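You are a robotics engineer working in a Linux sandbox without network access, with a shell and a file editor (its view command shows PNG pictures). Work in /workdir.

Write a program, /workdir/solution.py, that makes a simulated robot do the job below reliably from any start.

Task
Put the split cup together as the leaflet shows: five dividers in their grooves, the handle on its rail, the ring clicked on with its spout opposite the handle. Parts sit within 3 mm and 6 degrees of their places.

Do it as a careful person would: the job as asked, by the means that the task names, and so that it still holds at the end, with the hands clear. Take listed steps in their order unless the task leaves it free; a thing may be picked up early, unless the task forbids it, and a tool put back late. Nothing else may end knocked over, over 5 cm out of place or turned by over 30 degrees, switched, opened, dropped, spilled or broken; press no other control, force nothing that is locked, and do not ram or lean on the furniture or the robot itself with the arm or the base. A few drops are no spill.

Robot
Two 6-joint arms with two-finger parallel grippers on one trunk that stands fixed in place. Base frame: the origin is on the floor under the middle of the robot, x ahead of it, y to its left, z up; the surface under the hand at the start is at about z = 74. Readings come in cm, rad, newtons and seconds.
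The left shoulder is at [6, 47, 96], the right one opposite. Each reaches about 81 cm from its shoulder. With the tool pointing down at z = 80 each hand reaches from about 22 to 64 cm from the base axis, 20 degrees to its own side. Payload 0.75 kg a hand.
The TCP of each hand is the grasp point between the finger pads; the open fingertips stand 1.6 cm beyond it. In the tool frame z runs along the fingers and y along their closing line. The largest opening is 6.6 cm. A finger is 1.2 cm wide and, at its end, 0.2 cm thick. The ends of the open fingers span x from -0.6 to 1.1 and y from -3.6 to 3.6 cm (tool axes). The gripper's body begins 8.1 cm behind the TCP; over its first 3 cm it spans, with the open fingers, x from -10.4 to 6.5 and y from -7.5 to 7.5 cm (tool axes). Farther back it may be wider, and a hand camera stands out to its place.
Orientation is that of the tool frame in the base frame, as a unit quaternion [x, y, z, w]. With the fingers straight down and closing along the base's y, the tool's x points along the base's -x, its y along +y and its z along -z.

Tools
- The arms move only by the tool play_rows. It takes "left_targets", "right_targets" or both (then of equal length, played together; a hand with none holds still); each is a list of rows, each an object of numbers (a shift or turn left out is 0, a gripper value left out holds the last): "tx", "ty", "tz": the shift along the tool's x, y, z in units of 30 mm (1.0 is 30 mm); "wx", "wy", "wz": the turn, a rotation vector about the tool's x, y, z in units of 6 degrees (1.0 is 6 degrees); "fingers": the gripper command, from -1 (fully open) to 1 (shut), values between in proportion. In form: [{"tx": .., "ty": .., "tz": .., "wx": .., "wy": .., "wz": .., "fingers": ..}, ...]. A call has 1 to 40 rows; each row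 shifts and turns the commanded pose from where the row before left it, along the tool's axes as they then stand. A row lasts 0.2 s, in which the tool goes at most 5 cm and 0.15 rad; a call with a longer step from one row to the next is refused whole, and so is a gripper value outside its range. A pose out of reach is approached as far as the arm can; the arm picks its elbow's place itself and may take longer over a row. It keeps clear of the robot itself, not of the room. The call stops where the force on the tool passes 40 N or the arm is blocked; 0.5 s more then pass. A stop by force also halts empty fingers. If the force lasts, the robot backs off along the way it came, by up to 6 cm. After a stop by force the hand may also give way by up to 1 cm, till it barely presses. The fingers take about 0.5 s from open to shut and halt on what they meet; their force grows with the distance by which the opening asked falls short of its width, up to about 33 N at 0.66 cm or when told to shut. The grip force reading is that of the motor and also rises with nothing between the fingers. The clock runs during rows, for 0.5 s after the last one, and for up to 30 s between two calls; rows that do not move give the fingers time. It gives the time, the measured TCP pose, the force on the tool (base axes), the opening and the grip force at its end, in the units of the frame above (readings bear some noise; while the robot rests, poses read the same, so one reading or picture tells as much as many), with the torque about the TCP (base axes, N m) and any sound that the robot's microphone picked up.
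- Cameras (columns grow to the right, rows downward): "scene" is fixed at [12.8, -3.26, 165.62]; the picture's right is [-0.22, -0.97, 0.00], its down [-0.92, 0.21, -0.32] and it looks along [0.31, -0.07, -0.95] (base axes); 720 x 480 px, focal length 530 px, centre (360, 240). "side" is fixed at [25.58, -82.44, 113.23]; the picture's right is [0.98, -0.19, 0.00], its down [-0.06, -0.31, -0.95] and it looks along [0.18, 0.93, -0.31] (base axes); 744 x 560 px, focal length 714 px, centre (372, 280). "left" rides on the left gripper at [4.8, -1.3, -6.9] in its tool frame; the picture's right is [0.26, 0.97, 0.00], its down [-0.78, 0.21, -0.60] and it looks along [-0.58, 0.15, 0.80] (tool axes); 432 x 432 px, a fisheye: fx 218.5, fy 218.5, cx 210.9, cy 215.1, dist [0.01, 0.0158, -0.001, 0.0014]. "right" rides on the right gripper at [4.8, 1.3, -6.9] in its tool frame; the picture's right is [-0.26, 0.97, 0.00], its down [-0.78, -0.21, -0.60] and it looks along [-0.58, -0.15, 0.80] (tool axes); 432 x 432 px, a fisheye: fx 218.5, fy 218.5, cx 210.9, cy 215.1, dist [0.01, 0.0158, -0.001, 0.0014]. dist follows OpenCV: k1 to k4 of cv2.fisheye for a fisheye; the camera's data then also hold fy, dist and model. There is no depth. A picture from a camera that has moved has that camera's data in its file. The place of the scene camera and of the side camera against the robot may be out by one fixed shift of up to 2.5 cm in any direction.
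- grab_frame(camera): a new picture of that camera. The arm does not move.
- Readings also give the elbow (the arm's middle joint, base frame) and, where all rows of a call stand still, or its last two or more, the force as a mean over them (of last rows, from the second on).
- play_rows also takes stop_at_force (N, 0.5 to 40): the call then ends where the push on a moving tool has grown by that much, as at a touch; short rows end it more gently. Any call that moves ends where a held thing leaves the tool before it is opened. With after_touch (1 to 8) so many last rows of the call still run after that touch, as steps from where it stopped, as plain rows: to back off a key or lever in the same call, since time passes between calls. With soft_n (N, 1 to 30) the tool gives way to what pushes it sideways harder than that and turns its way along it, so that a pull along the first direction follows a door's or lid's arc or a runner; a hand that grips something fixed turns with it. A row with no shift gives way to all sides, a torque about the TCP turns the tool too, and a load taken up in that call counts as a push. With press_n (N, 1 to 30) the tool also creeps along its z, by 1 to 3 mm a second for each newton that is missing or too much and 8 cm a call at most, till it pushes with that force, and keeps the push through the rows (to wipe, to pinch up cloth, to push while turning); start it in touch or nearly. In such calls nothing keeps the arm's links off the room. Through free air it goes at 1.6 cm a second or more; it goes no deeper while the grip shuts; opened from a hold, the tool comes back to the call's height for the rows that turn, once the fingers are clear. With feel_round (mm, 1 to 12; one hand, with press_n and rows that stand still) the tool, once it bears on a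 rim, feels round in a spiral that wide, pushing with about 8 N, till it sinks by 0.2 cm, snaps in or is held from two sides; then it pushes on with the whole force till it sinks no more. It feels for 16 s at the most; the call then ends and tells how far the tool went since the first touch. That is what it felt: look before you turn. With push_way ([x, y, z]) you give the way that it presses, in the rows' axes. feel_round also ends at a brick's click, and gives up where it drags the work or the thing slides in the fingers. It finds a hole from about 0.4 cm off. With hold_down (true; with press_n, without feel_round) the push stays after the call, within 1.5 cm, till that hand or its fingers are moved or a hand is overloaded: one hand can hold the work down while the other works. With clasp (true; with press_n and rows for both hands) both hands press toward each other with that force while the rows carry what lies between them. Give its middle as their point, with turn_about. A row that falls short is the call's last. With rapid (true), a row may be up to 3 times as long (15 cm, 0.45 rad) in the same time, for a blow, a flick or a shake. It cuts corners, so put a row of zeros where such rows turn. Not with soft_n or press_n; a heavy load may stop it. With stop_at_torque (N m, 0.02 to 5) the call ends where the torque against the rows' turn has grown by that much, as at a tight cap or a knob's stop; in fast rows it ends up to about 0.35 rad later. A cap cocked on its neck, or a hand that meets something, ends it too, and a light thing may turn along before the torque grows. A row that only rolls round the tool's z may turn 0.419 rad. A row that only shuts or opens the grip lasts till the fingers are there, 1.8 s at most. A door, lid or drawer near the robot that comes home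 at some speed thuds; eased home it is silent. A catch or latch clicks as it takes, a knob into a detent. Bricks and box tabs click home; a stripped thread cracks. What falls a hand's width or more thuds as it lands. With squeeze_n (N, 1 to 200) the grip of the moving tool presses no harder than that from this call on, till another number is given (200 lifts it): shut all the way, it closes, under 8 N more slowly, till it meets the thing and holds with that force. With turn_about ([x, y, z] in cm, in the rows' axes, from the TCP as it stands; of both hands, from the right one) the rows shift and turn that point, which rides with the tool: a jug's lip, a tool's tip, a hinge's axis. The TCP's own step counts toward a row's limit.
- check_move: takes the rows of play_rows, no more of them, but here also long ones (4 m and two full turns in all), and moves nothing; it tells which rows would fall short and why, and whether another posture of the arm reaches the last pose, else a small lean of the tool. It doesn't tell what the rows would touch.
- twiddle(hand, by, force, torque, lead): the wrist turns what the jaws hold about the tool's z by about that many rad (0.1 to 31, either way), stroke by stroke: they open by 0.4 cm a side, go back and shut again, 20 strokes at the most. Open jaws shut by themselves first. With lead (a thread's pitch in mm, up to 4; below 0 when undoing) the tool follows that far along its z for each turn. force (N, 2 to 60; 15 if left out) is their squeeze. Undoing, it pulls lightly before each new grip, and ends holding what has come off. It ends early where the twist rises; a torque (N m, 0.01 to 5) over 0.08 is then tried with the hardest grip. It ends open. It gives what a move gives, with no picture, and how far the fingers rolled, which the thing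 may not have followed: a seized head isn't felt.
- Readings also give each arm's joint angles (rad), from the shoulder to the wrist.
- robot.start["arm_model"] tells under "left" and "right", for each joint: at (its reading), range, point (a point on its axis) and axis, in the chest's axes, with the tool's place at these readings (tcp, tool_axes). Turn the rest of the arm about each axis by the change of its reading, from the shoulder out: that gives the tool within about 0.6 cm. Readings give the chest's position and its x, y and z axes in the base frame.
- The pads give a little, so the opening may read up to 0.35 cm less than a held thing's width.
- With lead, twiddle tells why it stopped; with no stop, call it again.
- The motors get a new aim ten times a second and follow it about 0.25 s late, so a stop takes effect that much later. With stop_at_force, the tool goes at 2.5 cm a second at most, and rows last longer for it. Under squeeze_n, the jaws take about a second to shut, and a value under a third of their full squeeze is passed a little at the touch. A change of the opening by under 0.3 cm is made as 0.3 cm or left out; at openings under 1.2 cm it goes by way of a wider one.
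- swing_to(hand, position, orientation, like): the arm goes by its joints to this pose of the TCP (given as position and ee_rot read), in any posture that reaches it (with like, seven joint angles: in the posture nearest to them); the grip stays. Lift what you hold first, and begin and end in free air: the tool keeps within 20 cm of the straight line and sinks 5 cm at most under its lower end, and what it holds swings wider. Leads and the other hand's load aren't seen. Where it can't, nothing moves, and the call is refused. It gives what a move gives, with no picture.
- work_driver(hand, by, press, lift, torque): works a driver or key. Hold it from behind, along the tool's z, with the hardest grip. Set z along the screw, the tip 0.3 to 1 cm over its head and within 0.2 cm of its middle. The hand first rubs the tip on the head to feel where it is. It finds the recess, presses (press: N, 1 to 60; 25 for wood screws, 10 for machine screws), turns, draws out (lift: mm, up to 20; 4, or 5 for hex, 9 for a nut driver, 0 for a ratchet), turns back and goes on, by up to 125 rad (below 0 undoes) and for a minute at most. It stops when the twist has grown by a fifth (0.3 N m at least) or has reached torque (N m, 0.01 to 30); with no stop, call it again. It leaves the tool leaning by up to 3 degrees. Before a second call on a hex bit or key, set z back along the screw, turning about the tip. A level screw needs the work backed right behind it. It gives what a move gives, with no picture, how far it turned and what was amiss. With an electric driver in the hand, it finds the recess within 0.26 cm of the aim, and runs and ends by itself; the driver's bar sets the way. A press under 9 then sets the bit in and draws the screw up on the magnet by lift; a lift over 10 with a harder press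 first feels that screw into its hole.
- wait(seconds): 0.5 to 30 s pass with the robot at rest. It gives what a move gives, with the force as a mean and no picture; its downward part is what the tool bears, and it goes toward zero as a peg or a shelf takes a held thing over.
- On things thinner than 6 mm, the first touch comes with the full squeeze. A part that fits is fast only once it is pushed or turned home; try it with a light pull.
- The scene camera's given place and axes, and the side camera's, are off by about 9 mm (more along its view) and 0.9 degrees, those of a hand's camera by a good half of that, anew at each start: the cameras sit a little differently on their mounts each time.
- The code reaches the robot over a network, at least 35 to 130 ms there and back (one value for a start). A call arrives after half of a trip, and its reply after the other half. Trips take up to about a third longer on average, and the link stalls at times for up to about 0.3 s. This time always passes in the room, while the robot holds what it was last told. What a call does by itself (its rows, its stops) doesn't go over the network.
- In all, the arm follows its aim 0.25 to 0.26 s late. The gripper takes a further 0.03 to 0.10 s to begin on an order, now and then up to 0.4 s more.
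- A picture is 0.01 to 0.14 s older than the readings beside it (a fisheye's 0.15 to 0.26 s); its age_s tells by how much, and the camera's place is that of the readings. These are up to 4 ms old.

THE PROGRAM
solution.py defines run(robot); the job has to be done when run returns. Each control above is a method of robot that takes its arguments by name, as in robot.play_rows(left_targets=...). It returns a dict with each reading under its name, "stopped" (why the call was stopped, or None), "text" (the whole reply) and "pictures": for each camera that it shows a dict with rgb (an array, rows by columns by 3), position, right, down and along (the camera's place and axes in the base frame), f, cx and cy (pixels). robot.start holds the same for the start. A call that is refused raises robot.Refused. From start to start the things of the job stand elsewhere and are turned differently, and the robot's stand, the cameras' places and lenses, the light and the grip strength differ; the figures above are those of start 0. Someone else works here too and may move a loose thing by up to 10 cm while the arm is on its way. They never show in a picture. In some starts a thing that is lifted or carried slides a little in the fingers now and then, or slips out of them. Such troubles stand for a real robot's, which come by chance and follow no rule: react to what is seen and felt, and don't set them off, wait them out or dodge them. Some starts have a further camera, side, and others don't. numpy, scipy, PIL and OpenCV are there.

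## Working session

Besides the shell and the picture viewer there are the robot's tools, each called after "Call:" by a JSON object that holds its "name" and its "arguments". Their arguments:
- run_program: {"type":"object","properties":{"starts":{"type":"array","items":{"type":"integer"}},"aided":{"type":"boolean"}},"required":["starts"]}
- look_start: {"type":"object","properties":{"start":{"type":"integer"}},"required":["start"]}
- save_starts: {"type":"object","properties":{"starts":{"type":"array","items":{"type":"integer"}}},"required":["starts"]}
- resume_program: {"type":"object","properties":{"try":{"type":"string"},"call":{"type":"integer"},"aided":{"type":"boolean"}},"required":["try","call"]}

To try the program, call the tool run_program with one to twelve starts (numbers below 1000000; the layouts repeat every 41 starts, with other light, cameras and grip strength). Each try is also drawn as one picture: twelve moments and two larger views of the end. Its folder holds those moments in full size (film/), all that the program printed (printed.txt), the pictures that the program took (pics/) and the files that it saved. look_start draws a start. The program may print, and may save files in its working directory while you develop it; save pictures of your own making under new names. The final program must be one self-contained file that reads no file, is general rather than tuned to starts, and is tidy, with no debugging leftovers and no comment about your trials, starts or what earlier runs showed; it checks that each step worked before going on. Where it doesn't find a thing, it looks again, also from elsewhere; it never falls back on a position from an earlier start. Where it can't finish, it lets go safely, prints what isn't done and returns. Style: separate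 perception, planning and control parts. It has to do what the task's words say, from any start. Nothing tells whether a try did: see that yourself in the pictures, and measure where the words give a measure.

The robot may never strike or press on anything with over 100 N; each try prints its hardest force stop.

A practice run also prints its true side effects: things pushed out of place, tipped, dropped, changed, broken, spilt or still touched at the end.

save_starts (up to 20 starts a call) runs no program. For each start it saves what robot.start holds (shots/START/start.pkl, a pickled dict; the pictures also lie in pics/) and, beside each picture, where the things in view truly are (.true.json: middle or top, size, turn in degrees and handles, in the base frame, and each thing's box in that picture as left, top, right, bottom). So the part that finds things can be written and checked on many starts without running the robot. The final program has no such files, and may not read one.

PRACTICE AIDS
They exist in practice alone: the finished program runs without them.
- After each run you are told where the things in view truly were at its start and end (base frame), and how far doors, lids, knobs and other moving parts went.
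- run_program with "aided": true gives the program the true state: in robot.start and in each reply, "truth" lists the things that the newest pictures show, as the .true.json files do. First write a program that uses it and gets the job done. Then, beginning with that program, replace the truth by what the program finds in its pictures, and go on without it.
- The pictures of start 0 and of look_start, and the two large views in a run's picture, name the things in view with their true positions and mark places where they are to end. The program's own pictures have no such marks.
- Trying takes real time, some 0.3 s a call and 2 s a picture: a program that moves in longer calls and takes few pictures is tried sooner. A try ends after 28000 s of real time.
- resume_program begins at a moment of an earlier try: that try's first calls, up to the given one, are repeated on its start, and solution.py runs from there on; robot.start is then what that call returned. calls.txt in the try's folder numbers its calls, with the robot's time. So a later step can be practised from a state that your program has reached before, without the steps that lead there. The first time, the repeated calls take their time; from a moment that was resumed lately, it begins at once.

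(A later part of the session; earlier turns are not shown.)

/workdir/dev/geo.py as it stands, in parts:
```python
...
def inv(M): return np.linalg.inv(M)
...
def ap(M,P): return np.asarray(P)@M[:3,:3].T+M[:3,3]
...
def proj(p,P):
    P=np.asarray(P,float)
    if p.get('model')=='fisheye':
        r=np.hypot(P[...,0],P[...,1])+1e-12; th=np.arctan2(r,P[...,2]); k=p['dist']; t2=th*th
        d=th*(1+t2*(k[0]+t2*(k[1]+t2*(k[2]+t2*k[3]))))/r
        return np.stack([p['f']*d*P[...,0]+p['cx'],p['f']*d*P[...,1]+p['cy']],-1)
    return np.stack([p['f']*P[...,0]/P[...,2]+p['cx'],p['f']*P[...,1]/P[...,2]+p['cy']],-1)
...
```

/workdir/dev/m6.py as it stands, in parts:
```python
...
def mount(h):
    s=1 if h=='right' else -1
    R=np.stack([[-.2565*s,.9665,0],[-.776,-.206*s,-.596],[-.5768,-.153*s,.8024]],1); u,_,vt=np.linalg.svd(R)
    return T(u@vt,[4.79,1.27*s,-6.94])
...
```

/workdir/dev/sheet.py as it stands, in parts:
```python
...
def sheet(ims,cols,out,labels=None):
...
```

```bash
cd /workdir; cat src/20_perception.py; cat dev/build.py; cat dev/lib0.py; cat dev/kin0.py
```

```text
# ======================================================================================
# Perception
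# ======================================================================================

WOOD_TINT = np.array([0.22, -0.36])     # log(red / green), log(blue / green) of the table top
BLACK_LEVEL = 12.0


def tint_of(rgb):
    logs = np.log(rgb + BLACK_LEVEL)
    return np.stack([logs[..., 0] - logs[..., 1], logs[..., 2] - logs[..., 1]], -1)


class Picture:
    """A camera picture with its lens, its colours balanced so that the table looks standard."""

    def __init__(self, data, pose, gains=(1, 1, 1)):
        self.pose = pose
        self.focal, self.centre = np.array([data["f"], data.get("fy", data["f"])]), np.array([data["cx"], data["cy"]])
        self.fisheye = np.asarray(data["dist"], float) if data.get("model") == "fisheye" else None
        self.rgb = cv2.GaussianBlur(data["rgb"] * np.float32(gains), (0, 0), 0.6)
        self.blockers = []              # (shape, pose in the camera's frame) of what hides things
        self._maps = {}

    def _stretch(self, angle):
        return np.polyval(np.r_[self.fisheye[::-1], 1], angle * angle)

    def project(self, points):
        """Pixels of points given in the camera's frame."""
        if self.fisheye is None:
            return points[..., :2] / np.maximum(points[..., 2:], 1e-3) * self.focal + self.centre
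        radius = norm(points[..., :2]) + 1e-9
        angle = np.arctan2(radius, points[..., 2])
        return points[..., :2] * (angle * self._stretch(angle) / radius)[..., None] * self.focal + self.centre

    def rays(self, pixels):
        flat = (pixels - self.centre) / self.focal
        if self.fisheye is None:
            return unit(np.concatenate([flat, np.ones_like(flat[..., :1])], -1))
        angle = radius = norm(flat) + 1e-9
        for _ in range(8):
            angle = radius / self._stretch(angle)
        return np.concatenate([flat * (np.sin(angle) / radius)[..., None], np.cos(angle)[..., None]], -1)

    def on_level(self, pixels, height):
        """Where the pixels' rays meet a level plane, in the base frame."""
        rays, origin = self.rays(pixels) @ self.pose[:3, :3].T, self.pose[:3, 3]
        return origin + rays * ((height - origin[2]) / np.minimum(rays[..., 2:], -0.05))

    def inside(self, pixels, margin=4):
        size = np.array(self.rgb.shape[1::-1])
        within = ((pixels > margin) & (pixels < size - 1 - margin)).all(-1)
        if self.fisheye is not None:
            within &= norm((pixels - self.centre) / self.focal) < 1.07
        return within

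    def nearest_blocker(self, rays):
        depths = [shape.depth(pose, rays) for shape, pose in self.blockers]
        return np.min(depths + [np.full(rays.shape[:-1], np.inf)], axis=0)

    def pixel_grid(self, step):
        height, width = self.rgb.shape[:2]
        return np.stack(np.meshgrid(np.arange(0, width, step), np.arange(0, height, step)), -1).astype(float)

    def table_gains(self):
        """Channel gains that give the table top its standard colour."""
        pixels = self.pixel_grid(3)
        spots, rgb = self.on_level(pixels, TABLE), self.rgb[::3, ::3]
        chosen = self.inside(pixels) & (np.abs(spots[..., 0] - 42) < 16) & (np.abs(spots[..., 1]) < 45)
        chosen &= (rgb[..., 0] > 0.4 * np.percentile(rgb[..., 0], 85)) & (tint_of(rgb)[..., 1] < -0.15)
        if chosen.sum() < 200:
            return np.ones(3)
        green = 150.0
        standard = (green + BLACK_LEVEL) * np.exp([WOOD_TINT[0], 0, WOOD_TINT[1]]) - BLACK_LEVEL
        return standard / np.median(rgb[chosen], axis=0)

    def likeness(self, colour):
        """For each pixel, from 0 to 1, how much it looks like this colour."""
        if not self._maps:
            red, blue = np.moveaxis(tint_of(self.rgb), -1, 0)
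            light = self.rgb.max(-1)
            lit = soft_step(light, 32, 8)
            self._maps = {
                "teal": soft_step(red, -0.12, -0.15) * soft_step(blue, 0.33, -0.1) * lit,
                "blue": soft_step(blue, 0.16, 0.14) * lit,
                "red": soft_step(red, 0.6, 0.15) * lit,
                "yellow": soft_step(blue, -0.8, -0.2) * soft_step(red, 0.6, -0.1) * lit,
                "white": soft_step(blue, -0.24, 0.06) * soft_step(blue, 0.25, -0.06)
                * soft_step(np.abs(red), 0.25, -0.06) * soft_step(light, 70, 15),
                "wood": soft_step(np.abs(blue - WOOD_TINT[1] + 0.1), 0.27, -0.04)
                * soft_step(np.abs(red - WOOD_TINT[0]), 0.16, -0.04) * soft_step(light, 75, 10),
                "black": soft_step(light, 70, -20),
                "pale": np.log(self.rgb.min(-1) + 40),
            }
        return self._maps[colour]


def sample(image, pixels):
    """The image at fractional pixels, which come as a 2-D array of points."""
    pixels = pixels.astype(np.float32)
    return cv2.remap(image, pixels[..., 0], pixels[..., 1], cv2.INTER_CUBIC, borderMode=cv2.BORDER_REPLICATE)


@dataclass
class Traces:
    """Points on lines of a shape, as the picture would show them."""
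    points: np.ndarray
    pixels: np.ndarray
    normals: np.ndarray

    def __getitem__(self, chosen):
        return Traces(self.points[chosen], self.pixels[chosen], self.normals[chosen])

    def __len__(self):
        return len(self.points)

    def across(self, offsets):
        """Pixels at these distances across each line."""
        return self.pixels[:, None] + np.atleast_2d(offsets)[..., None] * self.normals[:, None]


def trace(picture, shape, pose, points, tangents, margin=3.0):
    """The points of a shape that nothing hides; its pose is given in the camera's frame."""
    spots = apply(pose, points)
    pixels = picture.project(spots)
    along = picture.project(apply(pose, points + 0.01 * tangents)) - pixels
    lines = Traces(points, pixels, unit(along[:, ::-1]) * [1, -1])
    end_on = norm(along) < 0.0012 * picture.focal[0] / norm(spots)
    lines = lines[picture.inside(pixels) & ~end_on & (shape.depth(pose, unit(spots)) > norm(spots) - 0.08)]
    free = picture.nearest_blocker(picture.rays(lines.across([-margin, 0, margin]))).min(1)
    return lines[free > norm(apply(pose, lines.points)) - 0.1]


def outline(picture, shape, pose, stride=1):
    """The visible outline of a shape, with normals that point out of it."""
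    lines = trace(picture, shape, pose, shape.points[::stride], shape.tangents[::stride])
    covered = np.isfinite(shape.depth(pose, picture.rays(lines.across([-2.5, -0.3, 0.3, 2.5]))))
    ahead, behind = ~covered[:, 2:].any(1), ~covered[:, :2].any(1)
    lines.normals[behind] *= -1
    return lines[ahead != behind]


@dataclass
class Cues:
    """For each traced point, places across its line where the picture shows such a line."""
    lines: Traces
    offsets: np.ndarray
    scores: np.ndarray
    noise: float = 1.0


SCAN_STEP = 0.5


def scan_offsets(reach):
    return np.arange(-reach - SCAN_STEP, reach + 1.5 * SCAN_STEP, SCAN_STEP)


def peaks(lines, offsets, response, score, noise=1.0):
    """The local maxima of a response across each line, to a fraction of a pixel."""
    before, here, after = response[:, :-2], response[:, 1:-1], response[:, 2:]
    is_peak = (here > before) & (here >= after)
    fraction = 0.5 * (before - after) / np.minimum(before - 2 * here + after, -1e-9)
    return Cues(lines, offsets[1:-1] + SCAN_STEP * fraction.clip(-1, 1), is_peak * score[:, 1:-1], noise)


def outline_cues(picture, shape, pose, reach):
    """Places where the shape's colour ends."""
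    lines = outline(picture, shape, pose)
    if not len(lines):
        return []
    offsets, likeness = scan_offsets(reach), picture.likeness(shape.colour)
    change = norm(sample(picture.rgb, lines.across(offsets + 0.6)) - sample(picture.rgb, lines.across(offsets - 0.6)))
    ending = sample(likeness, lines.across(offsets - 1.4)) - sample(likeness, lines.across(offsets + 1.8))
    return [peaks(lines, offsets, change, soft_step(ending, 0.25, 0.15) * change / (change + 8))]


@dataclass
class Fit:
    """A shape's pose in the camera's frame, and how well the picture bears it out."""
    pose: np.ndarray
    information: np.ndarray     # inverse covariance of a twist about the pivot, from the picture alone
    support: float              # share of the expected lines that were found
    count: int                  # number of points found


def fit(picture, shape, guess, slack, reach=8.0, cues=outline_cues, prior=None):
    """Moves a shape from a guess till its lines lie on the picture's.

    slack: the standard deviations of the prior pose (the guess, unless given), as a twist about the pivot.
    """
    pivot, pose = shift(*shape.pivot), guess
    prior = guess if prior is None else prior
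    stiffness = np.diag(np.asarray(slack, float) ** -2.0)
    result = Fit(guess, np.zeros((6, 6)), 0.0, 0)
    for stage_reach in [r for r in (reach, reach / 2) if r > 3] + [3.0, 2.0]:
        found = cues(picture, shape, pose, stage_reach)
        if not found:
            return result
        points, pixels, normals = (np.vstack([getattr(c.lines, key) for c in found])
                                   for key in ("points", "pixels", "normals"))
        offsets, scores = np.vstack([c.offsets for c in found]), np.vstack([c.scores for c in found])
        noise = np.concatenate([np.full(len(c.lines), c.noise) for c in found])
        rows = np.arange(len(points))

        def across(trial):
            return ((picture.project(apply(trial, points)) - pixels) * normals).sum(1)

        for spread in np.geomspace(stage_reach * 0.7, max(0.6, stage_reach / 6), 6):
            now = across(pose)
            rating = scores * np.exp(-0.25 * ((offsets - now[:, None]) / spread) ** 2)
            best = rating.argmax(1)
            error = offsets[rows, best] - now
            weight = scores[rows, best] / (1 + (error / spread) ** 2) ** 2 / noise ** 2
            slope = np.stack([across(pose @ pivot @ from_twist(1e-4 * axis) @ inverse(pivot)) - now
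                              for axis in np.eye(6)], 1) / 1e-4
            information = slope.T @ (slope * weight[:, None]) / (2 * spread) ** 2
            pull = slope.T @ (weight * error) / (2 * spread) ** 2
            strain = to_twist(inverse(prior @ pivot) @ pose @ pivot)
            step = np.linalg.solve(information + stiffness, pull - stiffness @ strain)
            pose = pose @ pivot @ from_twist(step) @ inverse(pivot)
        hits = (scores[rows, best] > 0.2) & (np.abs(error) < 1.2)
        result = Fit(pose, information, float(np.average(hits, weights=noise ** -2)), int(hits.sum()))
    return result


import glob,sys
def source(upto='99'):
    return ''.join(open(f).read() for f in sorted(glob.glob('/workdir/src/*.py')) if f.split('/')[-1][:2]<=upto)
if __name__=='__main__':
    s=source().rstrip()+'\n'
    open('/workdir/dev/sol.py','w').write(s)
    if len(sys.argv)>1:
        if sys.argv[1]=='final': open('/workdir/solution.py','w').write(s)
        else: open('/workdir/solution.py','w').write(s+'\n\n'+open('/workdir/dev/'+sys.argv[1]).read())
import numpy as np, pickle
from scipy.spatial.transform import Rotation as Rot
def T(R,p):
    M=np.eye(4); M[:3,:3]=R; M[:3,3]=p; return M
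def rz(a): return Rot.from_euler('z',a,degrees=True).as_matrix()
def ry(a): return Rot.from_euler('y',a,degrees=True).as_matrix()
def rx(a): return Rot.from_euler('x',a,degrees=True).as_matrix()
DOWN=np.diag([-1.,1,-1])
def down(yaw,pitch=0,roll=0): return rz(yaw)@DOWN@ry(pitch)@rx(roll)
class Arm:
    def __init__(s,robot,h):
        s.robot=robot; s.h=h; s.r=robot.start; s.cmd=s.pose(); s.log=[]
    def pose(s):
        return T(Rot.from_quat(s.r[s.h+'_ee_rot']).as_matrix(),s.r[s.h+'_position'])
    def rows(s,A,B,step=2.0,turn=0.12):
        d=B[:3,3]-A[:3,3]; w=Rot.from_matrix(A[:3,:3].T@B[:3,:3]).as_rotvec()
        n=int(max(1,np.ceil(np.linalg.norm(d)/step),np.ceil(np.linalg.norm(w)/turn)))
        out=[]
        for i in range(n):
            R=A[:3,:3]@Rot.from_rotvec(w*i/n).as_matrix()
            t=R.T@d/n/3; ww=np.degrees(w/n)/6
            out.append(dict(tx=t[0],ty=t[1],tz=t[2],wx=ww[0],wy=ww[1],wz=ww[2]))
        return [{k:float(v) for k,v in r.items()} for r in out]
    def play(s,rows,**kw):
        for i in range(0,len(rows),40):
            s.r=s.robot.play_rows(**{s.h+'_targets':rows[i:i+40]},**kw)
            if s.r['stopped']: print('STOP',s.r['stopped']); break
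        return s.r
    def go(s,B,**kw):
        rows=s.rows(s.cmd,B,**{k:kw.pop(k) for k in ('step','turn') if k in kw})
        r=s.play(rows,**kw); s.cmd=B.copy()
        return r
    def ok(s,B):
        r=s.robot.check_move(**{s.h+'_targets':s.rows(s.cmd,B,step=8,turn=0.4)})
        if 'every row' not in r['text']: print(r['text']); return False
        return True
    def fingers(s,f,**kw): return s.play([{'fingers':f}],**kw)
    def snap(s,tag,cam=None):
        s.r=s.robot.wait(seconds=0.5)
        g=s.robot.grab_frame(camera=cam or s.h)
        p=g['pictures'][cam or s.h]
        s.log.append(dict(tag=tag,pic=p,pose=s.pose(),cmd=s.cmd.copy(),r={k:v for k,v in s.r.items() if k not in('pictures','text')},truth=g.get('truth')))
        return p
import numpy as np
from scipy.spatial.transform import Rotation as Rot
def Rz(a): c,s=np.cos(a),np.sin(a); return np.array([[c,-s,0],[s,c,0],[0,0,1]])
def Ry(a): c,s=np.cos(a),np.sin(a); return np.array([[c,0,s],[0,1,0],[-s,0,c]])
LT=19.97
def fk(h,q):
    s=1 if h=='right' else -1
    R=Rz(s*q[0])@Ry(q[1]); p=np.array([6,-47*s,96.])+R@[6,0,30]; R=R@Ry(q[2]); p=p+R@[0,0,30]
    R=R@Rz(s*q[3])@Ry(q[4])@Rz(s*q[5]); M=np.eye(4); M[:3,:3]=R; M[:3,3]=p+LT*R[:,2]; return M
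def ik(h,M):
    s=1 if h=='right' else -1
    w=M[:3,3]-LT*M[:3,2]-[6,-47*s,96.]; a=np.arctan2(w[1],w[0]); d=np.linalg.norm(w); l1=np.hypot(6,30); o=np.arctan2(6,30)
    b=np.arccos((d*d-l1*l1-900)/(60*l1)); q2=np.arctan2(np.hypot(w[0],w[1]),w[2])-np.arctan2(30*np.sin(b),l1+30*np.cos(b))-o; q3=b+o
    W=(Rz(a)@Ry(q2+q3)).T@M[:3,:3]
    return np.array([s*a,q2,q3,s*np.arctan2(W[1,2],W[0,2]),np.arccos(W[2,2]),s*np.arctan2(W[2,1],-W[2,0])])
def qof(r,h): return np.delete(np.array(r[h+'_joint angles']),2)
```

View /workdir/start0/pics/000_scene.png

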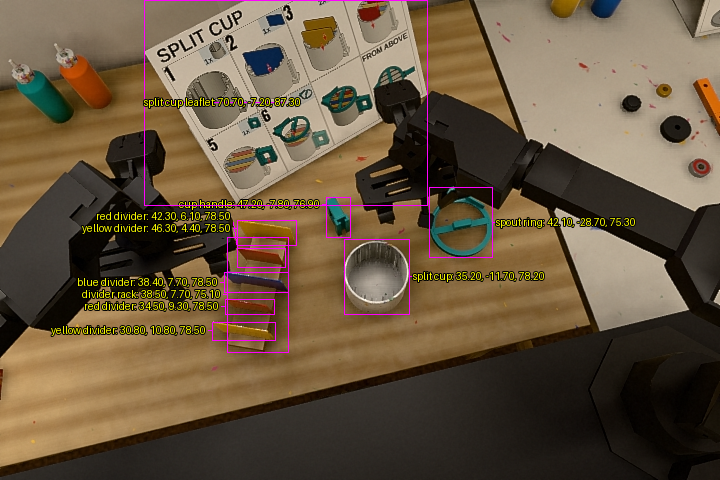

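```bash
cd /workdir; cat dev/geo.py dev/sheet.py dev/viz.py dev/crop.py; cat dev/m6.py | head -60; cat shots/0/pics/000_scene.true.json; ls shots/0/pics
```

```text
"""dev-only measuring helpers"""
import numpy as np, cv2, pickle
from scipy.spatial.transform import Rotation as Rot
from scipy.optimize import least_squares
from scipy.ndimage import map_coordinates, gaussian_filter
from lib0 import T,rz,ry,rx,down
from sheet import sheet
def inv(M): return np.linalg.inv(M)
def tw(v): return T(Rot.from_rotvec(v[3:6]).as_matrix(),v[:3])
def ap(M,P): return np.asarray(P)@M[:3,:3].T+M[:3,3]
def campose(p):
    R=np.stack([p['right'],p['down'],p['along']],1); u,_,vt=np.linalg.svd(R); return T(u@vt,p['position'])
def proj(p,P):
    P=np.asarray(P,float)
    if p.get('model')=='fisheye':
        r=np.hypot(P[...,0],P[...,1])+1e-12; th=np.arctan2(r,P[...,2]); k=p['dist']; t2=th*th
        d=th*(1+t2*(k[0]+t2*(k[1]+t2*(k[2]+t2*k[3]))))/r
        return np.stack([p['f']*d*P[...,0]+p['cx'],p['f']*d*P[...,1]+p['cy']],-1)
    return np.stack([p['f']*P[...,0]/P[...,2]+p['cx'],p['f']*P[...,1]/P[...,2]+p['cy']],-1)
def rays(p,uv):
    x=(np.asarray(uv,float)-[p['cx'],p['cy']])/p['f']
    if p.get('model')=='fisheye':
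        d=np.hypot(x[...,0],x[...,1])+1e-12; th=d.copy(); k=p['dist']
        for _ in range(12): t2=th*th; th=d/(1+t2*(k[0]+t2*(k[1]+t2*(k[2]+t2*k[3]))))
        return np.concatenate([x*(np.sin(th)/d)[...,None],np.cos(th)[...,None]],-1)
    v=np.concatenate([x,np.ones_like(x[...,:1])],-1); return v/np.linalg.norm(v,axis=-1,keepdims=True)
def samp(img,uv):
    sh=uv.shape[:-1]; u=uv.reshape(-1,2)
    if img.ndim==2: return map_coordinates(img,[u[:,1],u[:,0]],order=3 if img.dtype==np.float64 else 1,mode='nearest').reshape(sh)
    return np.stack([samp(img[...,c],uv) for c in range(img.shape[2])],-1)
def lin(p): return (p['rgb']/255.)**2.2
def rect(p,M,O,U,V,nu,nv):
    """picture on a plane of the object frame (M: cam<-obj)"""
    g=np.array(O)+np.arange(nu)[None,:,None]*np.array(U)+np.arange(nv)[:,None,None]*np.array(V)
    uv=proj(p,ap(M,g)).astype(np.float32)
    return cv2.remap(p['rgb'],uv[...,0],uv[...,1],cv2.INTER_CUBIC)
def circle(r,z,n=120):
    a=np.arange(n)*2*np.pi/n; return np.stack([r*np.cos(a),r*np.sin(a),0*a+z],1),np.stack([np.cos(a),np.sin(a),0*a],1)
def rimfit(p,M,ro=5.1,ri=4.8,free=False,H=8.5):
    B=lin(p)[...,2].copy(); dark=cv2.dilate((p['rgb'].max(2)<45).astype(np.uint8),np.ones((7,7)))
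    Bs=gaussian_filter(B,0.6)
    for it,rng in enumerate((25,15,8,4,2,2)):
        obs=[]
        for r,sg in (((ro+ri)/2,0),) if it<4 else ((ro,-1),(ri,1)):
            P,N=circle(r,H); uv=proj(p,ap(M,P)); 
            Tn=np.cross([0,0,1],N); t=proj(p,ap(M,P+.01*Tn))-uv; n=np.stack([t[:,1],-t[:,0]],1); n/=np.linalg.norm(n,axis=1,keepdims=True)
            n*=np.sign(((proj(p,ap(M,P+.01*N))-uv)*n).sum(1))[:,None]
            s=np.arange(-rng,rng+.01,.1 if it>=4 else .5); q=uv[:,None]+s[None,:,None]*n[:,None]
            if sg==0:
                c=samp(Bs,q); g=np.minimum(c-samp(Bs,q+5*n[:,None]),c-samp(Bs,q-5*n[:,None]))
            else: g=sg*(samp(Bs,q+.3*n[:,None])-samp(Bs,q-.3*n[:,None]))
            k=g.argmax(1); tgt=uv+s[k][:,None]*n
            ok=(samp(dark.astype(np.float32),tgt)<.1)&(g.max(1)>.25*np.median(g.max(1)))&(tgt.min(1)>3)&(tgt.max(1)<428)
            obs.append((N[ok],n[ok],tgt[ok],r))
        def res(v):
            M2=M@T(np.eye(3),[0,0,H])@tw(np.r_[v[:5],0]); out=[]
            for j,(N,n,tgt,r) in enumerate(obs):
                rr=r+(v[5] if free and j==1 else 0)
                out.append(((proj(p,ap(M2,N*rr))-tgt)*n).sum(1))
            return np.r_[np.concatenate(out),v[3:5]*(30 if it<3 else 1),v[5]*1e-3]
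        o=least_squares(res,np.zeros(6),loss='cauchy',f_scale=max(.3,rng/6)); v=o.x
        M=M@T(np.eye(3),[0,0,H])@tw(np.r_[v[:5],0])@T(np.eye(3),[0,0,-H])
        if free and it>=4: ri+=v[5]
    return M,np.median(abs(o.fun)),ri
import sys,pickle,numpy as np,cv2
def sheet(ims,cols,out,labels=None):
    h=max(i.shape[0] for i in ims); w=max(i.shape[1] for i in ims)
    rows=(len(ims)+cols-1)//cols
    S=np.zeros((rows*h,cols*w,3),np.uint8)
    for k,i in enumerate(ims):
        i=np.ascontiguousarray(i).copy()
        if labels: cv2.putText(i,str(labels[k]),(4,16),0,0.55,(255,255,0),1,cv2.LINE_AA)
        S[k//cols*h:k//cols*h+i.shape[0],k%cols*w:k%cols*w+i.shape[1]]=i
    cv2.imwrite(out,S[...,::-1])
if __name__=='__main__':
    L=pickle.load(open(sys.argv[1],'rb')); idx=eval(sys.argv[2]); cols=int(sys.argv[3]); k=float(sys.argv[4])
    box=eval(sys.argv[6]) if len(sys.argv)>6 else None
    ims=[]
    for i in idx:
        im=L[i]['pic']['rgb']
        if box: im=im[box[1]:box[3],box[0]:box[2]]
        ims.append(cv2.resize(im,None,fx=k,fy=k,interpolation=cv2.INTER_CUBIC))
    sheet(ims,cols,sys.argv[5],[f"{i} {L[i]['tag']}" for i in idx])
import cv2,numpy as np
from sheet import sheet
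import sol
def draw(pic,items,k=3,box=None,cues=None):
    """items: (shape,pose) outlines"""
    im=np.clip(pic.rgb,0,255).astype(np.uint8); im=cv2.resize(im,None,fx=k,fy=k,interpolation=cv2.INTER_CUBIC); allp=[]
    for shape,pose in items:
        for c in (cues or sol.outline_cues)(pic,shape,pose,2.0):
            hit=((c.scores>.2)&(abs(c.offsets)<1.2)).any(1)
            for (x,y),h in zip(c.lines.pixels,hit): cv2.circle(im,(int(((x+.5)*k-.5)*8),int(((y+.5)*k-.5)*8)),8,(255,255,255) if h else (255,0,255),-1,cv2.LINE_AA,3)
            allp.append(c.lines.pixels)
    if box=='auto' or isinstance(box,int):
        c=np.vstack(allp+[np.zeros((0,2))]); c=(c.min(0)+c.max(0))/2 if len(c) else np.array([216,216]); w=box
        x=int(np.clip(c[0],w,pic.rgb.shape[1]-w)); y=int(np.clip(c[1],w,pic.rgb.shape[0]-w)); box=(x-w,y-w,x+w,y+w)
    if box: im=im[box[1]*k:box[3]*k,box[0]*k:box[2]*k]
    return im
import sys
from PIL import Image
p,x0,y0,x1,y1,k,o=sys.argv[1],*map(int,sys.argv[2:7]),sys.argv[7]
im=Image.open(p).convert('RGB').crop((x0,y0,x1,y1)); im=im.resize((im.width*k,im.height*k),Image.BICUBIC); im.save(o)
from geo import *; from kin0 import *
import os
def mount(h):
    s=1 if h=='right' else -1
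    R=np.stack([[-.2565*s,.9665,0],[-.776,-.206*s,-.596],[-.5768,-.153*s,.8024]],1); u,_,vt=np.linalg.svd(R)
    return T(u@vt,[4.79,1.27*s,-6.94])
if __name__=='__main__':
  np.set_printoptions(precision=2,suppress=True,linewidth=160)
  for st in (0,3,5,16):
    h,L,data,tr=pickle.load(open(f'../runs/006_start{st}/log.pkl','rb')); c=tr['split cup']
    cup=T(rz(c['yaw']),np.array(c['centre'])*[1,1,0]-rz(c['yaw'])@[.62,0,0]+[0,0,74])
    if not os.path.exists(f'cm{st}.pkl'):
        O=[]
        for l in L:
            p=l['pic']; best=None
            for dx,dy in ((0,0),(1.5,0),(-1.5,0),(0,1.5),(0,-1.5)):
                M,e,_=rimfit(p,inv(l['pose']@mount(h))@T(np.eye(3),[dx,dy,0])@cup,ri=4.84)
                if best is None or e<best[1]: best=M,e
                if e<.2: break
            O.append(best)
        pickle.dump(O,open(f'cm{st}.pkl','wb'))
    O=pickle.load(open(f'cm{st}.pkl','rb')); keep=[i for i,o in enumerate(O) if o[1]<.26]
    def res(v,full=False):
        out=[]
        for i in keep:
            q=ik(h,L[i]['pose']); F=fk(h,q)
            w=F[:3,3]-LT*F[:3,2]; sh=np.array([6,-47 if h=='right' else 47,96])
            g=np.array([0,np.hypot(*(w-sh)[:2])/50-1,np.sin(q[1]+q[2])-1,0,0,0])
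            W=fk(h,q+v[:6]+g*np.r_[0,v[14:16],0,0,0])@mount(h)@tw(v[6:12])@O[i][0]
            out.append(np.r_[(W@[0,0,8.5,1])[:3]-cup[:3,3]-[v[12],v[13],8.5],np.degrees(W[:2,2])])
        out=np.array(out)
        if full: return out
        return np.r_[(out/[.05,.05,.05,.4,.4]).ravel(),v[:6]/.05,v[6:9]/.3,v[9:12]/.006,v[12:14]/.1,v[14:16]/.03]
    print('start',st,h,len(keep),len(O)); r0=res(np.zeros(16),True); print('raw mean',r0.mean(0),'sd',r0.std(0))
    o=least_squares(res,np.zeros(16),loss='soft_l1'); v=o.x; print('dq',np.degrees(v[:6]),'mount',v[6:9],np.degrees(v[9:12]),v[12:14],np.degrees(v[14:])); print(res(v,True).T)
    qc=np.array([d[0] for d in data]); q=np.array([ik(h,d[2]) for d in data])
    im=np.full((300,1800,3),255,np.uint8)
    for j in range(6):
        a=(qc[:,j]-qc[:,j].mean())*3000; b=(q[:,j]-qc[:,j].mean())*3000
        P=np.stack([150+300*j+a,150-b],1).astype(np.int32); cv2.polylines(im,[P],False,(0,0,0),1,cv2.LINE_AA); cv2.line(im,(300*j,300),(300*j+300,0),(255,0,0))
        for x,y in P: cv2.circle(im,(int(x),int(y)),2,(0,0,255),-1)
    cv2.imwrite(f'../view/h{st}.png',im)
  cv2.imwrite('../view/a.png',np.vstack([cv2.imread(f'../view/h{s}.png') for s in (0,3,5,16)]))
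{"time_s": 0.0, "things": [{"name": "split cup", "centre": [35.2, -11.7, 78.2], "size": [11.5, 10.2, 8.5], "yaw": -19.0, "tilt": 0, "foot_top_z": [74.0, 82.5], "box": [344, 239, 409, 314]}, {"name": "blue divider", "centre": [38.4, 7.7, 78.5], "size": [9.5, 0.2, 7.9], "yaw": -112.0, "tilt": 2, "foot_top_z": [74.6, 82.5], "box": [224, 272, 288, 292]}, {"name": "yellow divider", "centre": [46.3, 4.4, 78.5], "size": [8.8, 0.2, 7.9], "yaw": -112.0, "tilt": 2, "foot_top_z": [74.6, 82.5], "box": [237, 220, 296, 245]}, {"name": "yellow divider", "centre": [30.8, 10.8, 78.5], "size": [8.8, 0.2, 7.9], "yaw": -112.0, "tilt": 2, "foot_top_z": [74.6, 82.5], "box": [212, 322, 275, 340]}, {"name": "red divider", "centre": [34.5, 9.3, 78.5], "size": [6.6, 0.2, 7.9], "yaw": -112.0, "tilt": 2, "foot_top_z": [74.6, 82.5], "box": [225, 299, 274, 314]}, {"name": "red divider", "centre": [42.3, 6.1, 78.5], "size": [6.6, 0.2, 7.9], "yaw": -112.0, "tilt": 2, "foot_top_z": [74.6, 82.5], "box": [237, 248, 285, 267]}, {"name": "cup handle", "centre": [47.2, -7.8, 76.9], "size": [5.0, 2.4, 5.8], "yaw": 14.0, "tilt": 0, "foot_top_z": [74.0, 79.8], "box": [326, 197, 350, 237]}, {"name": "spout ring", "centre": [42.1, -28.7, 75.3], "size": [12.8, 10.9, 2.7], "yaw": 179.0, "tilt": 0, "foot_top_z": [74.0, 76.7], "box": [429, 187, 492, 257]}, {"name": "divider rack", "centre": [38.5, 7.7, 75.1], "size": [6.0, 21.0, 2.2], "yaw": -112.0, "tilt": 0, "foot_top_z": [74.0, 76.2], "box": [227, 237, 288, 352]}, {"name": "split cup leaflet", "centre": [70.7, -7.2, 87.3], "size": [42.0, 19.3, 26.5], "yaw": -70.0, "tilt": 0, "foot_top_z": [74.0, 100.5], "box": [144, 0, 427, 205]}]}000_left.json
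000_left.png
000_left.true.json
000_right.json
000_right.png
000_right.true.json
000_scene.json
000_scene.png
000_scene.true.json
000_side.json
000_side.png
000_side.true.json
```

```bash
cd /workdir/dev; python3 sheet.py ../runs/005_start0/log.pkl "[19,21,23,0,2,4]" 3 1.3 ../view/a.png
```

```text
(no output)
```

View /workdir/view/a.png

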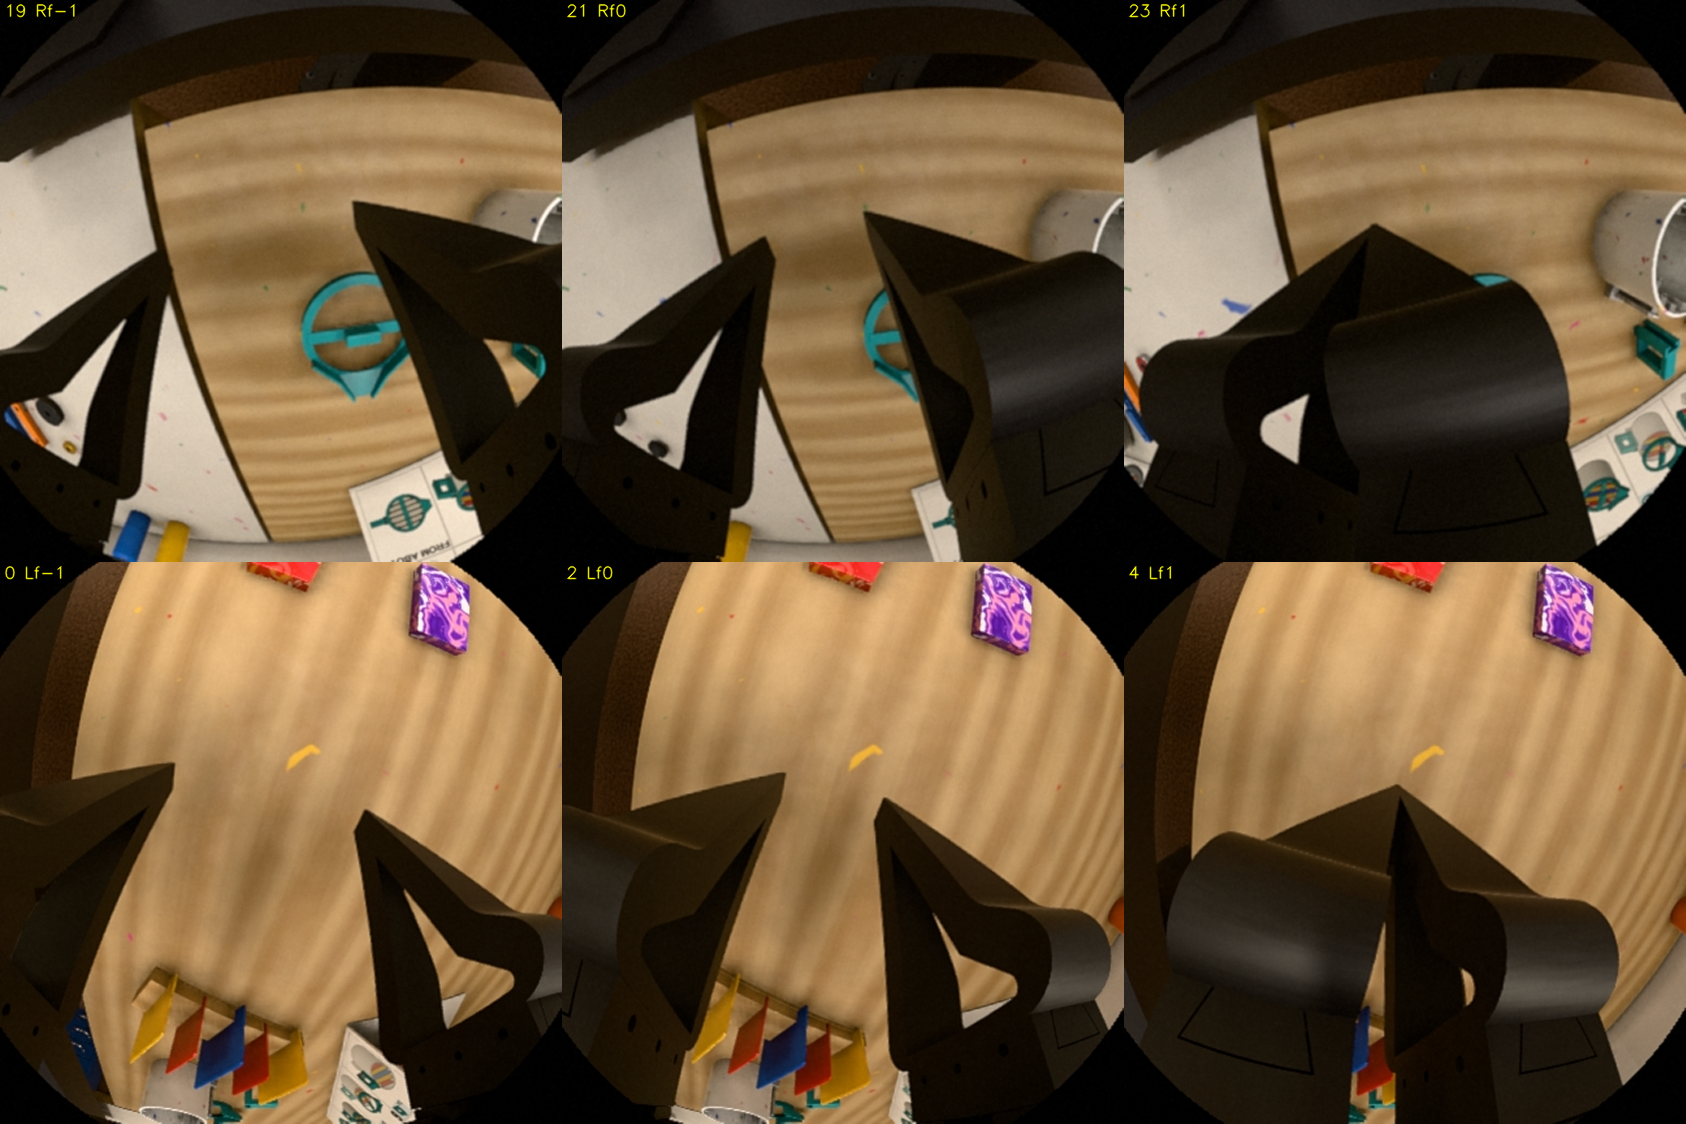

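```bash
cd /workdir/dev; cat > c1.py <<'E'
from geo import *; from m6 import mount
import sys
L=pickle.load(open('../runs/004_start0/log.pkl','rb'))
def crops(idx,c,w,k):
    ims=[]
    for i in idx:
        l=L[i]; p=l['pic']; M=inv(l['pose']@mount('right'))
        u=proj(p,ap(M,c)); x=int(np.clip(u[0],w,432-w)); y=int(np.clip(u[1],w,432-w))
        ims.append(cv2.resize(p['rgb'][y-w:y+w,x-w:x+w],None,fx=k,fy=k,interpolation=cv2.INTER_CUBIC))
    return ims
if __name__=='__main__':
    idx=list(range(22,32)); sheet(crops(idx,[47.2,-7.8,77.5],70,3),4,'../view/a.png',idx)
    idx=list(range(32,46)); sheet(crops(idx,[42.1,-28.7,75],110,2),4,'../view/b.png',idx)
E
python3 c1.py
```

```text
(no output)
```

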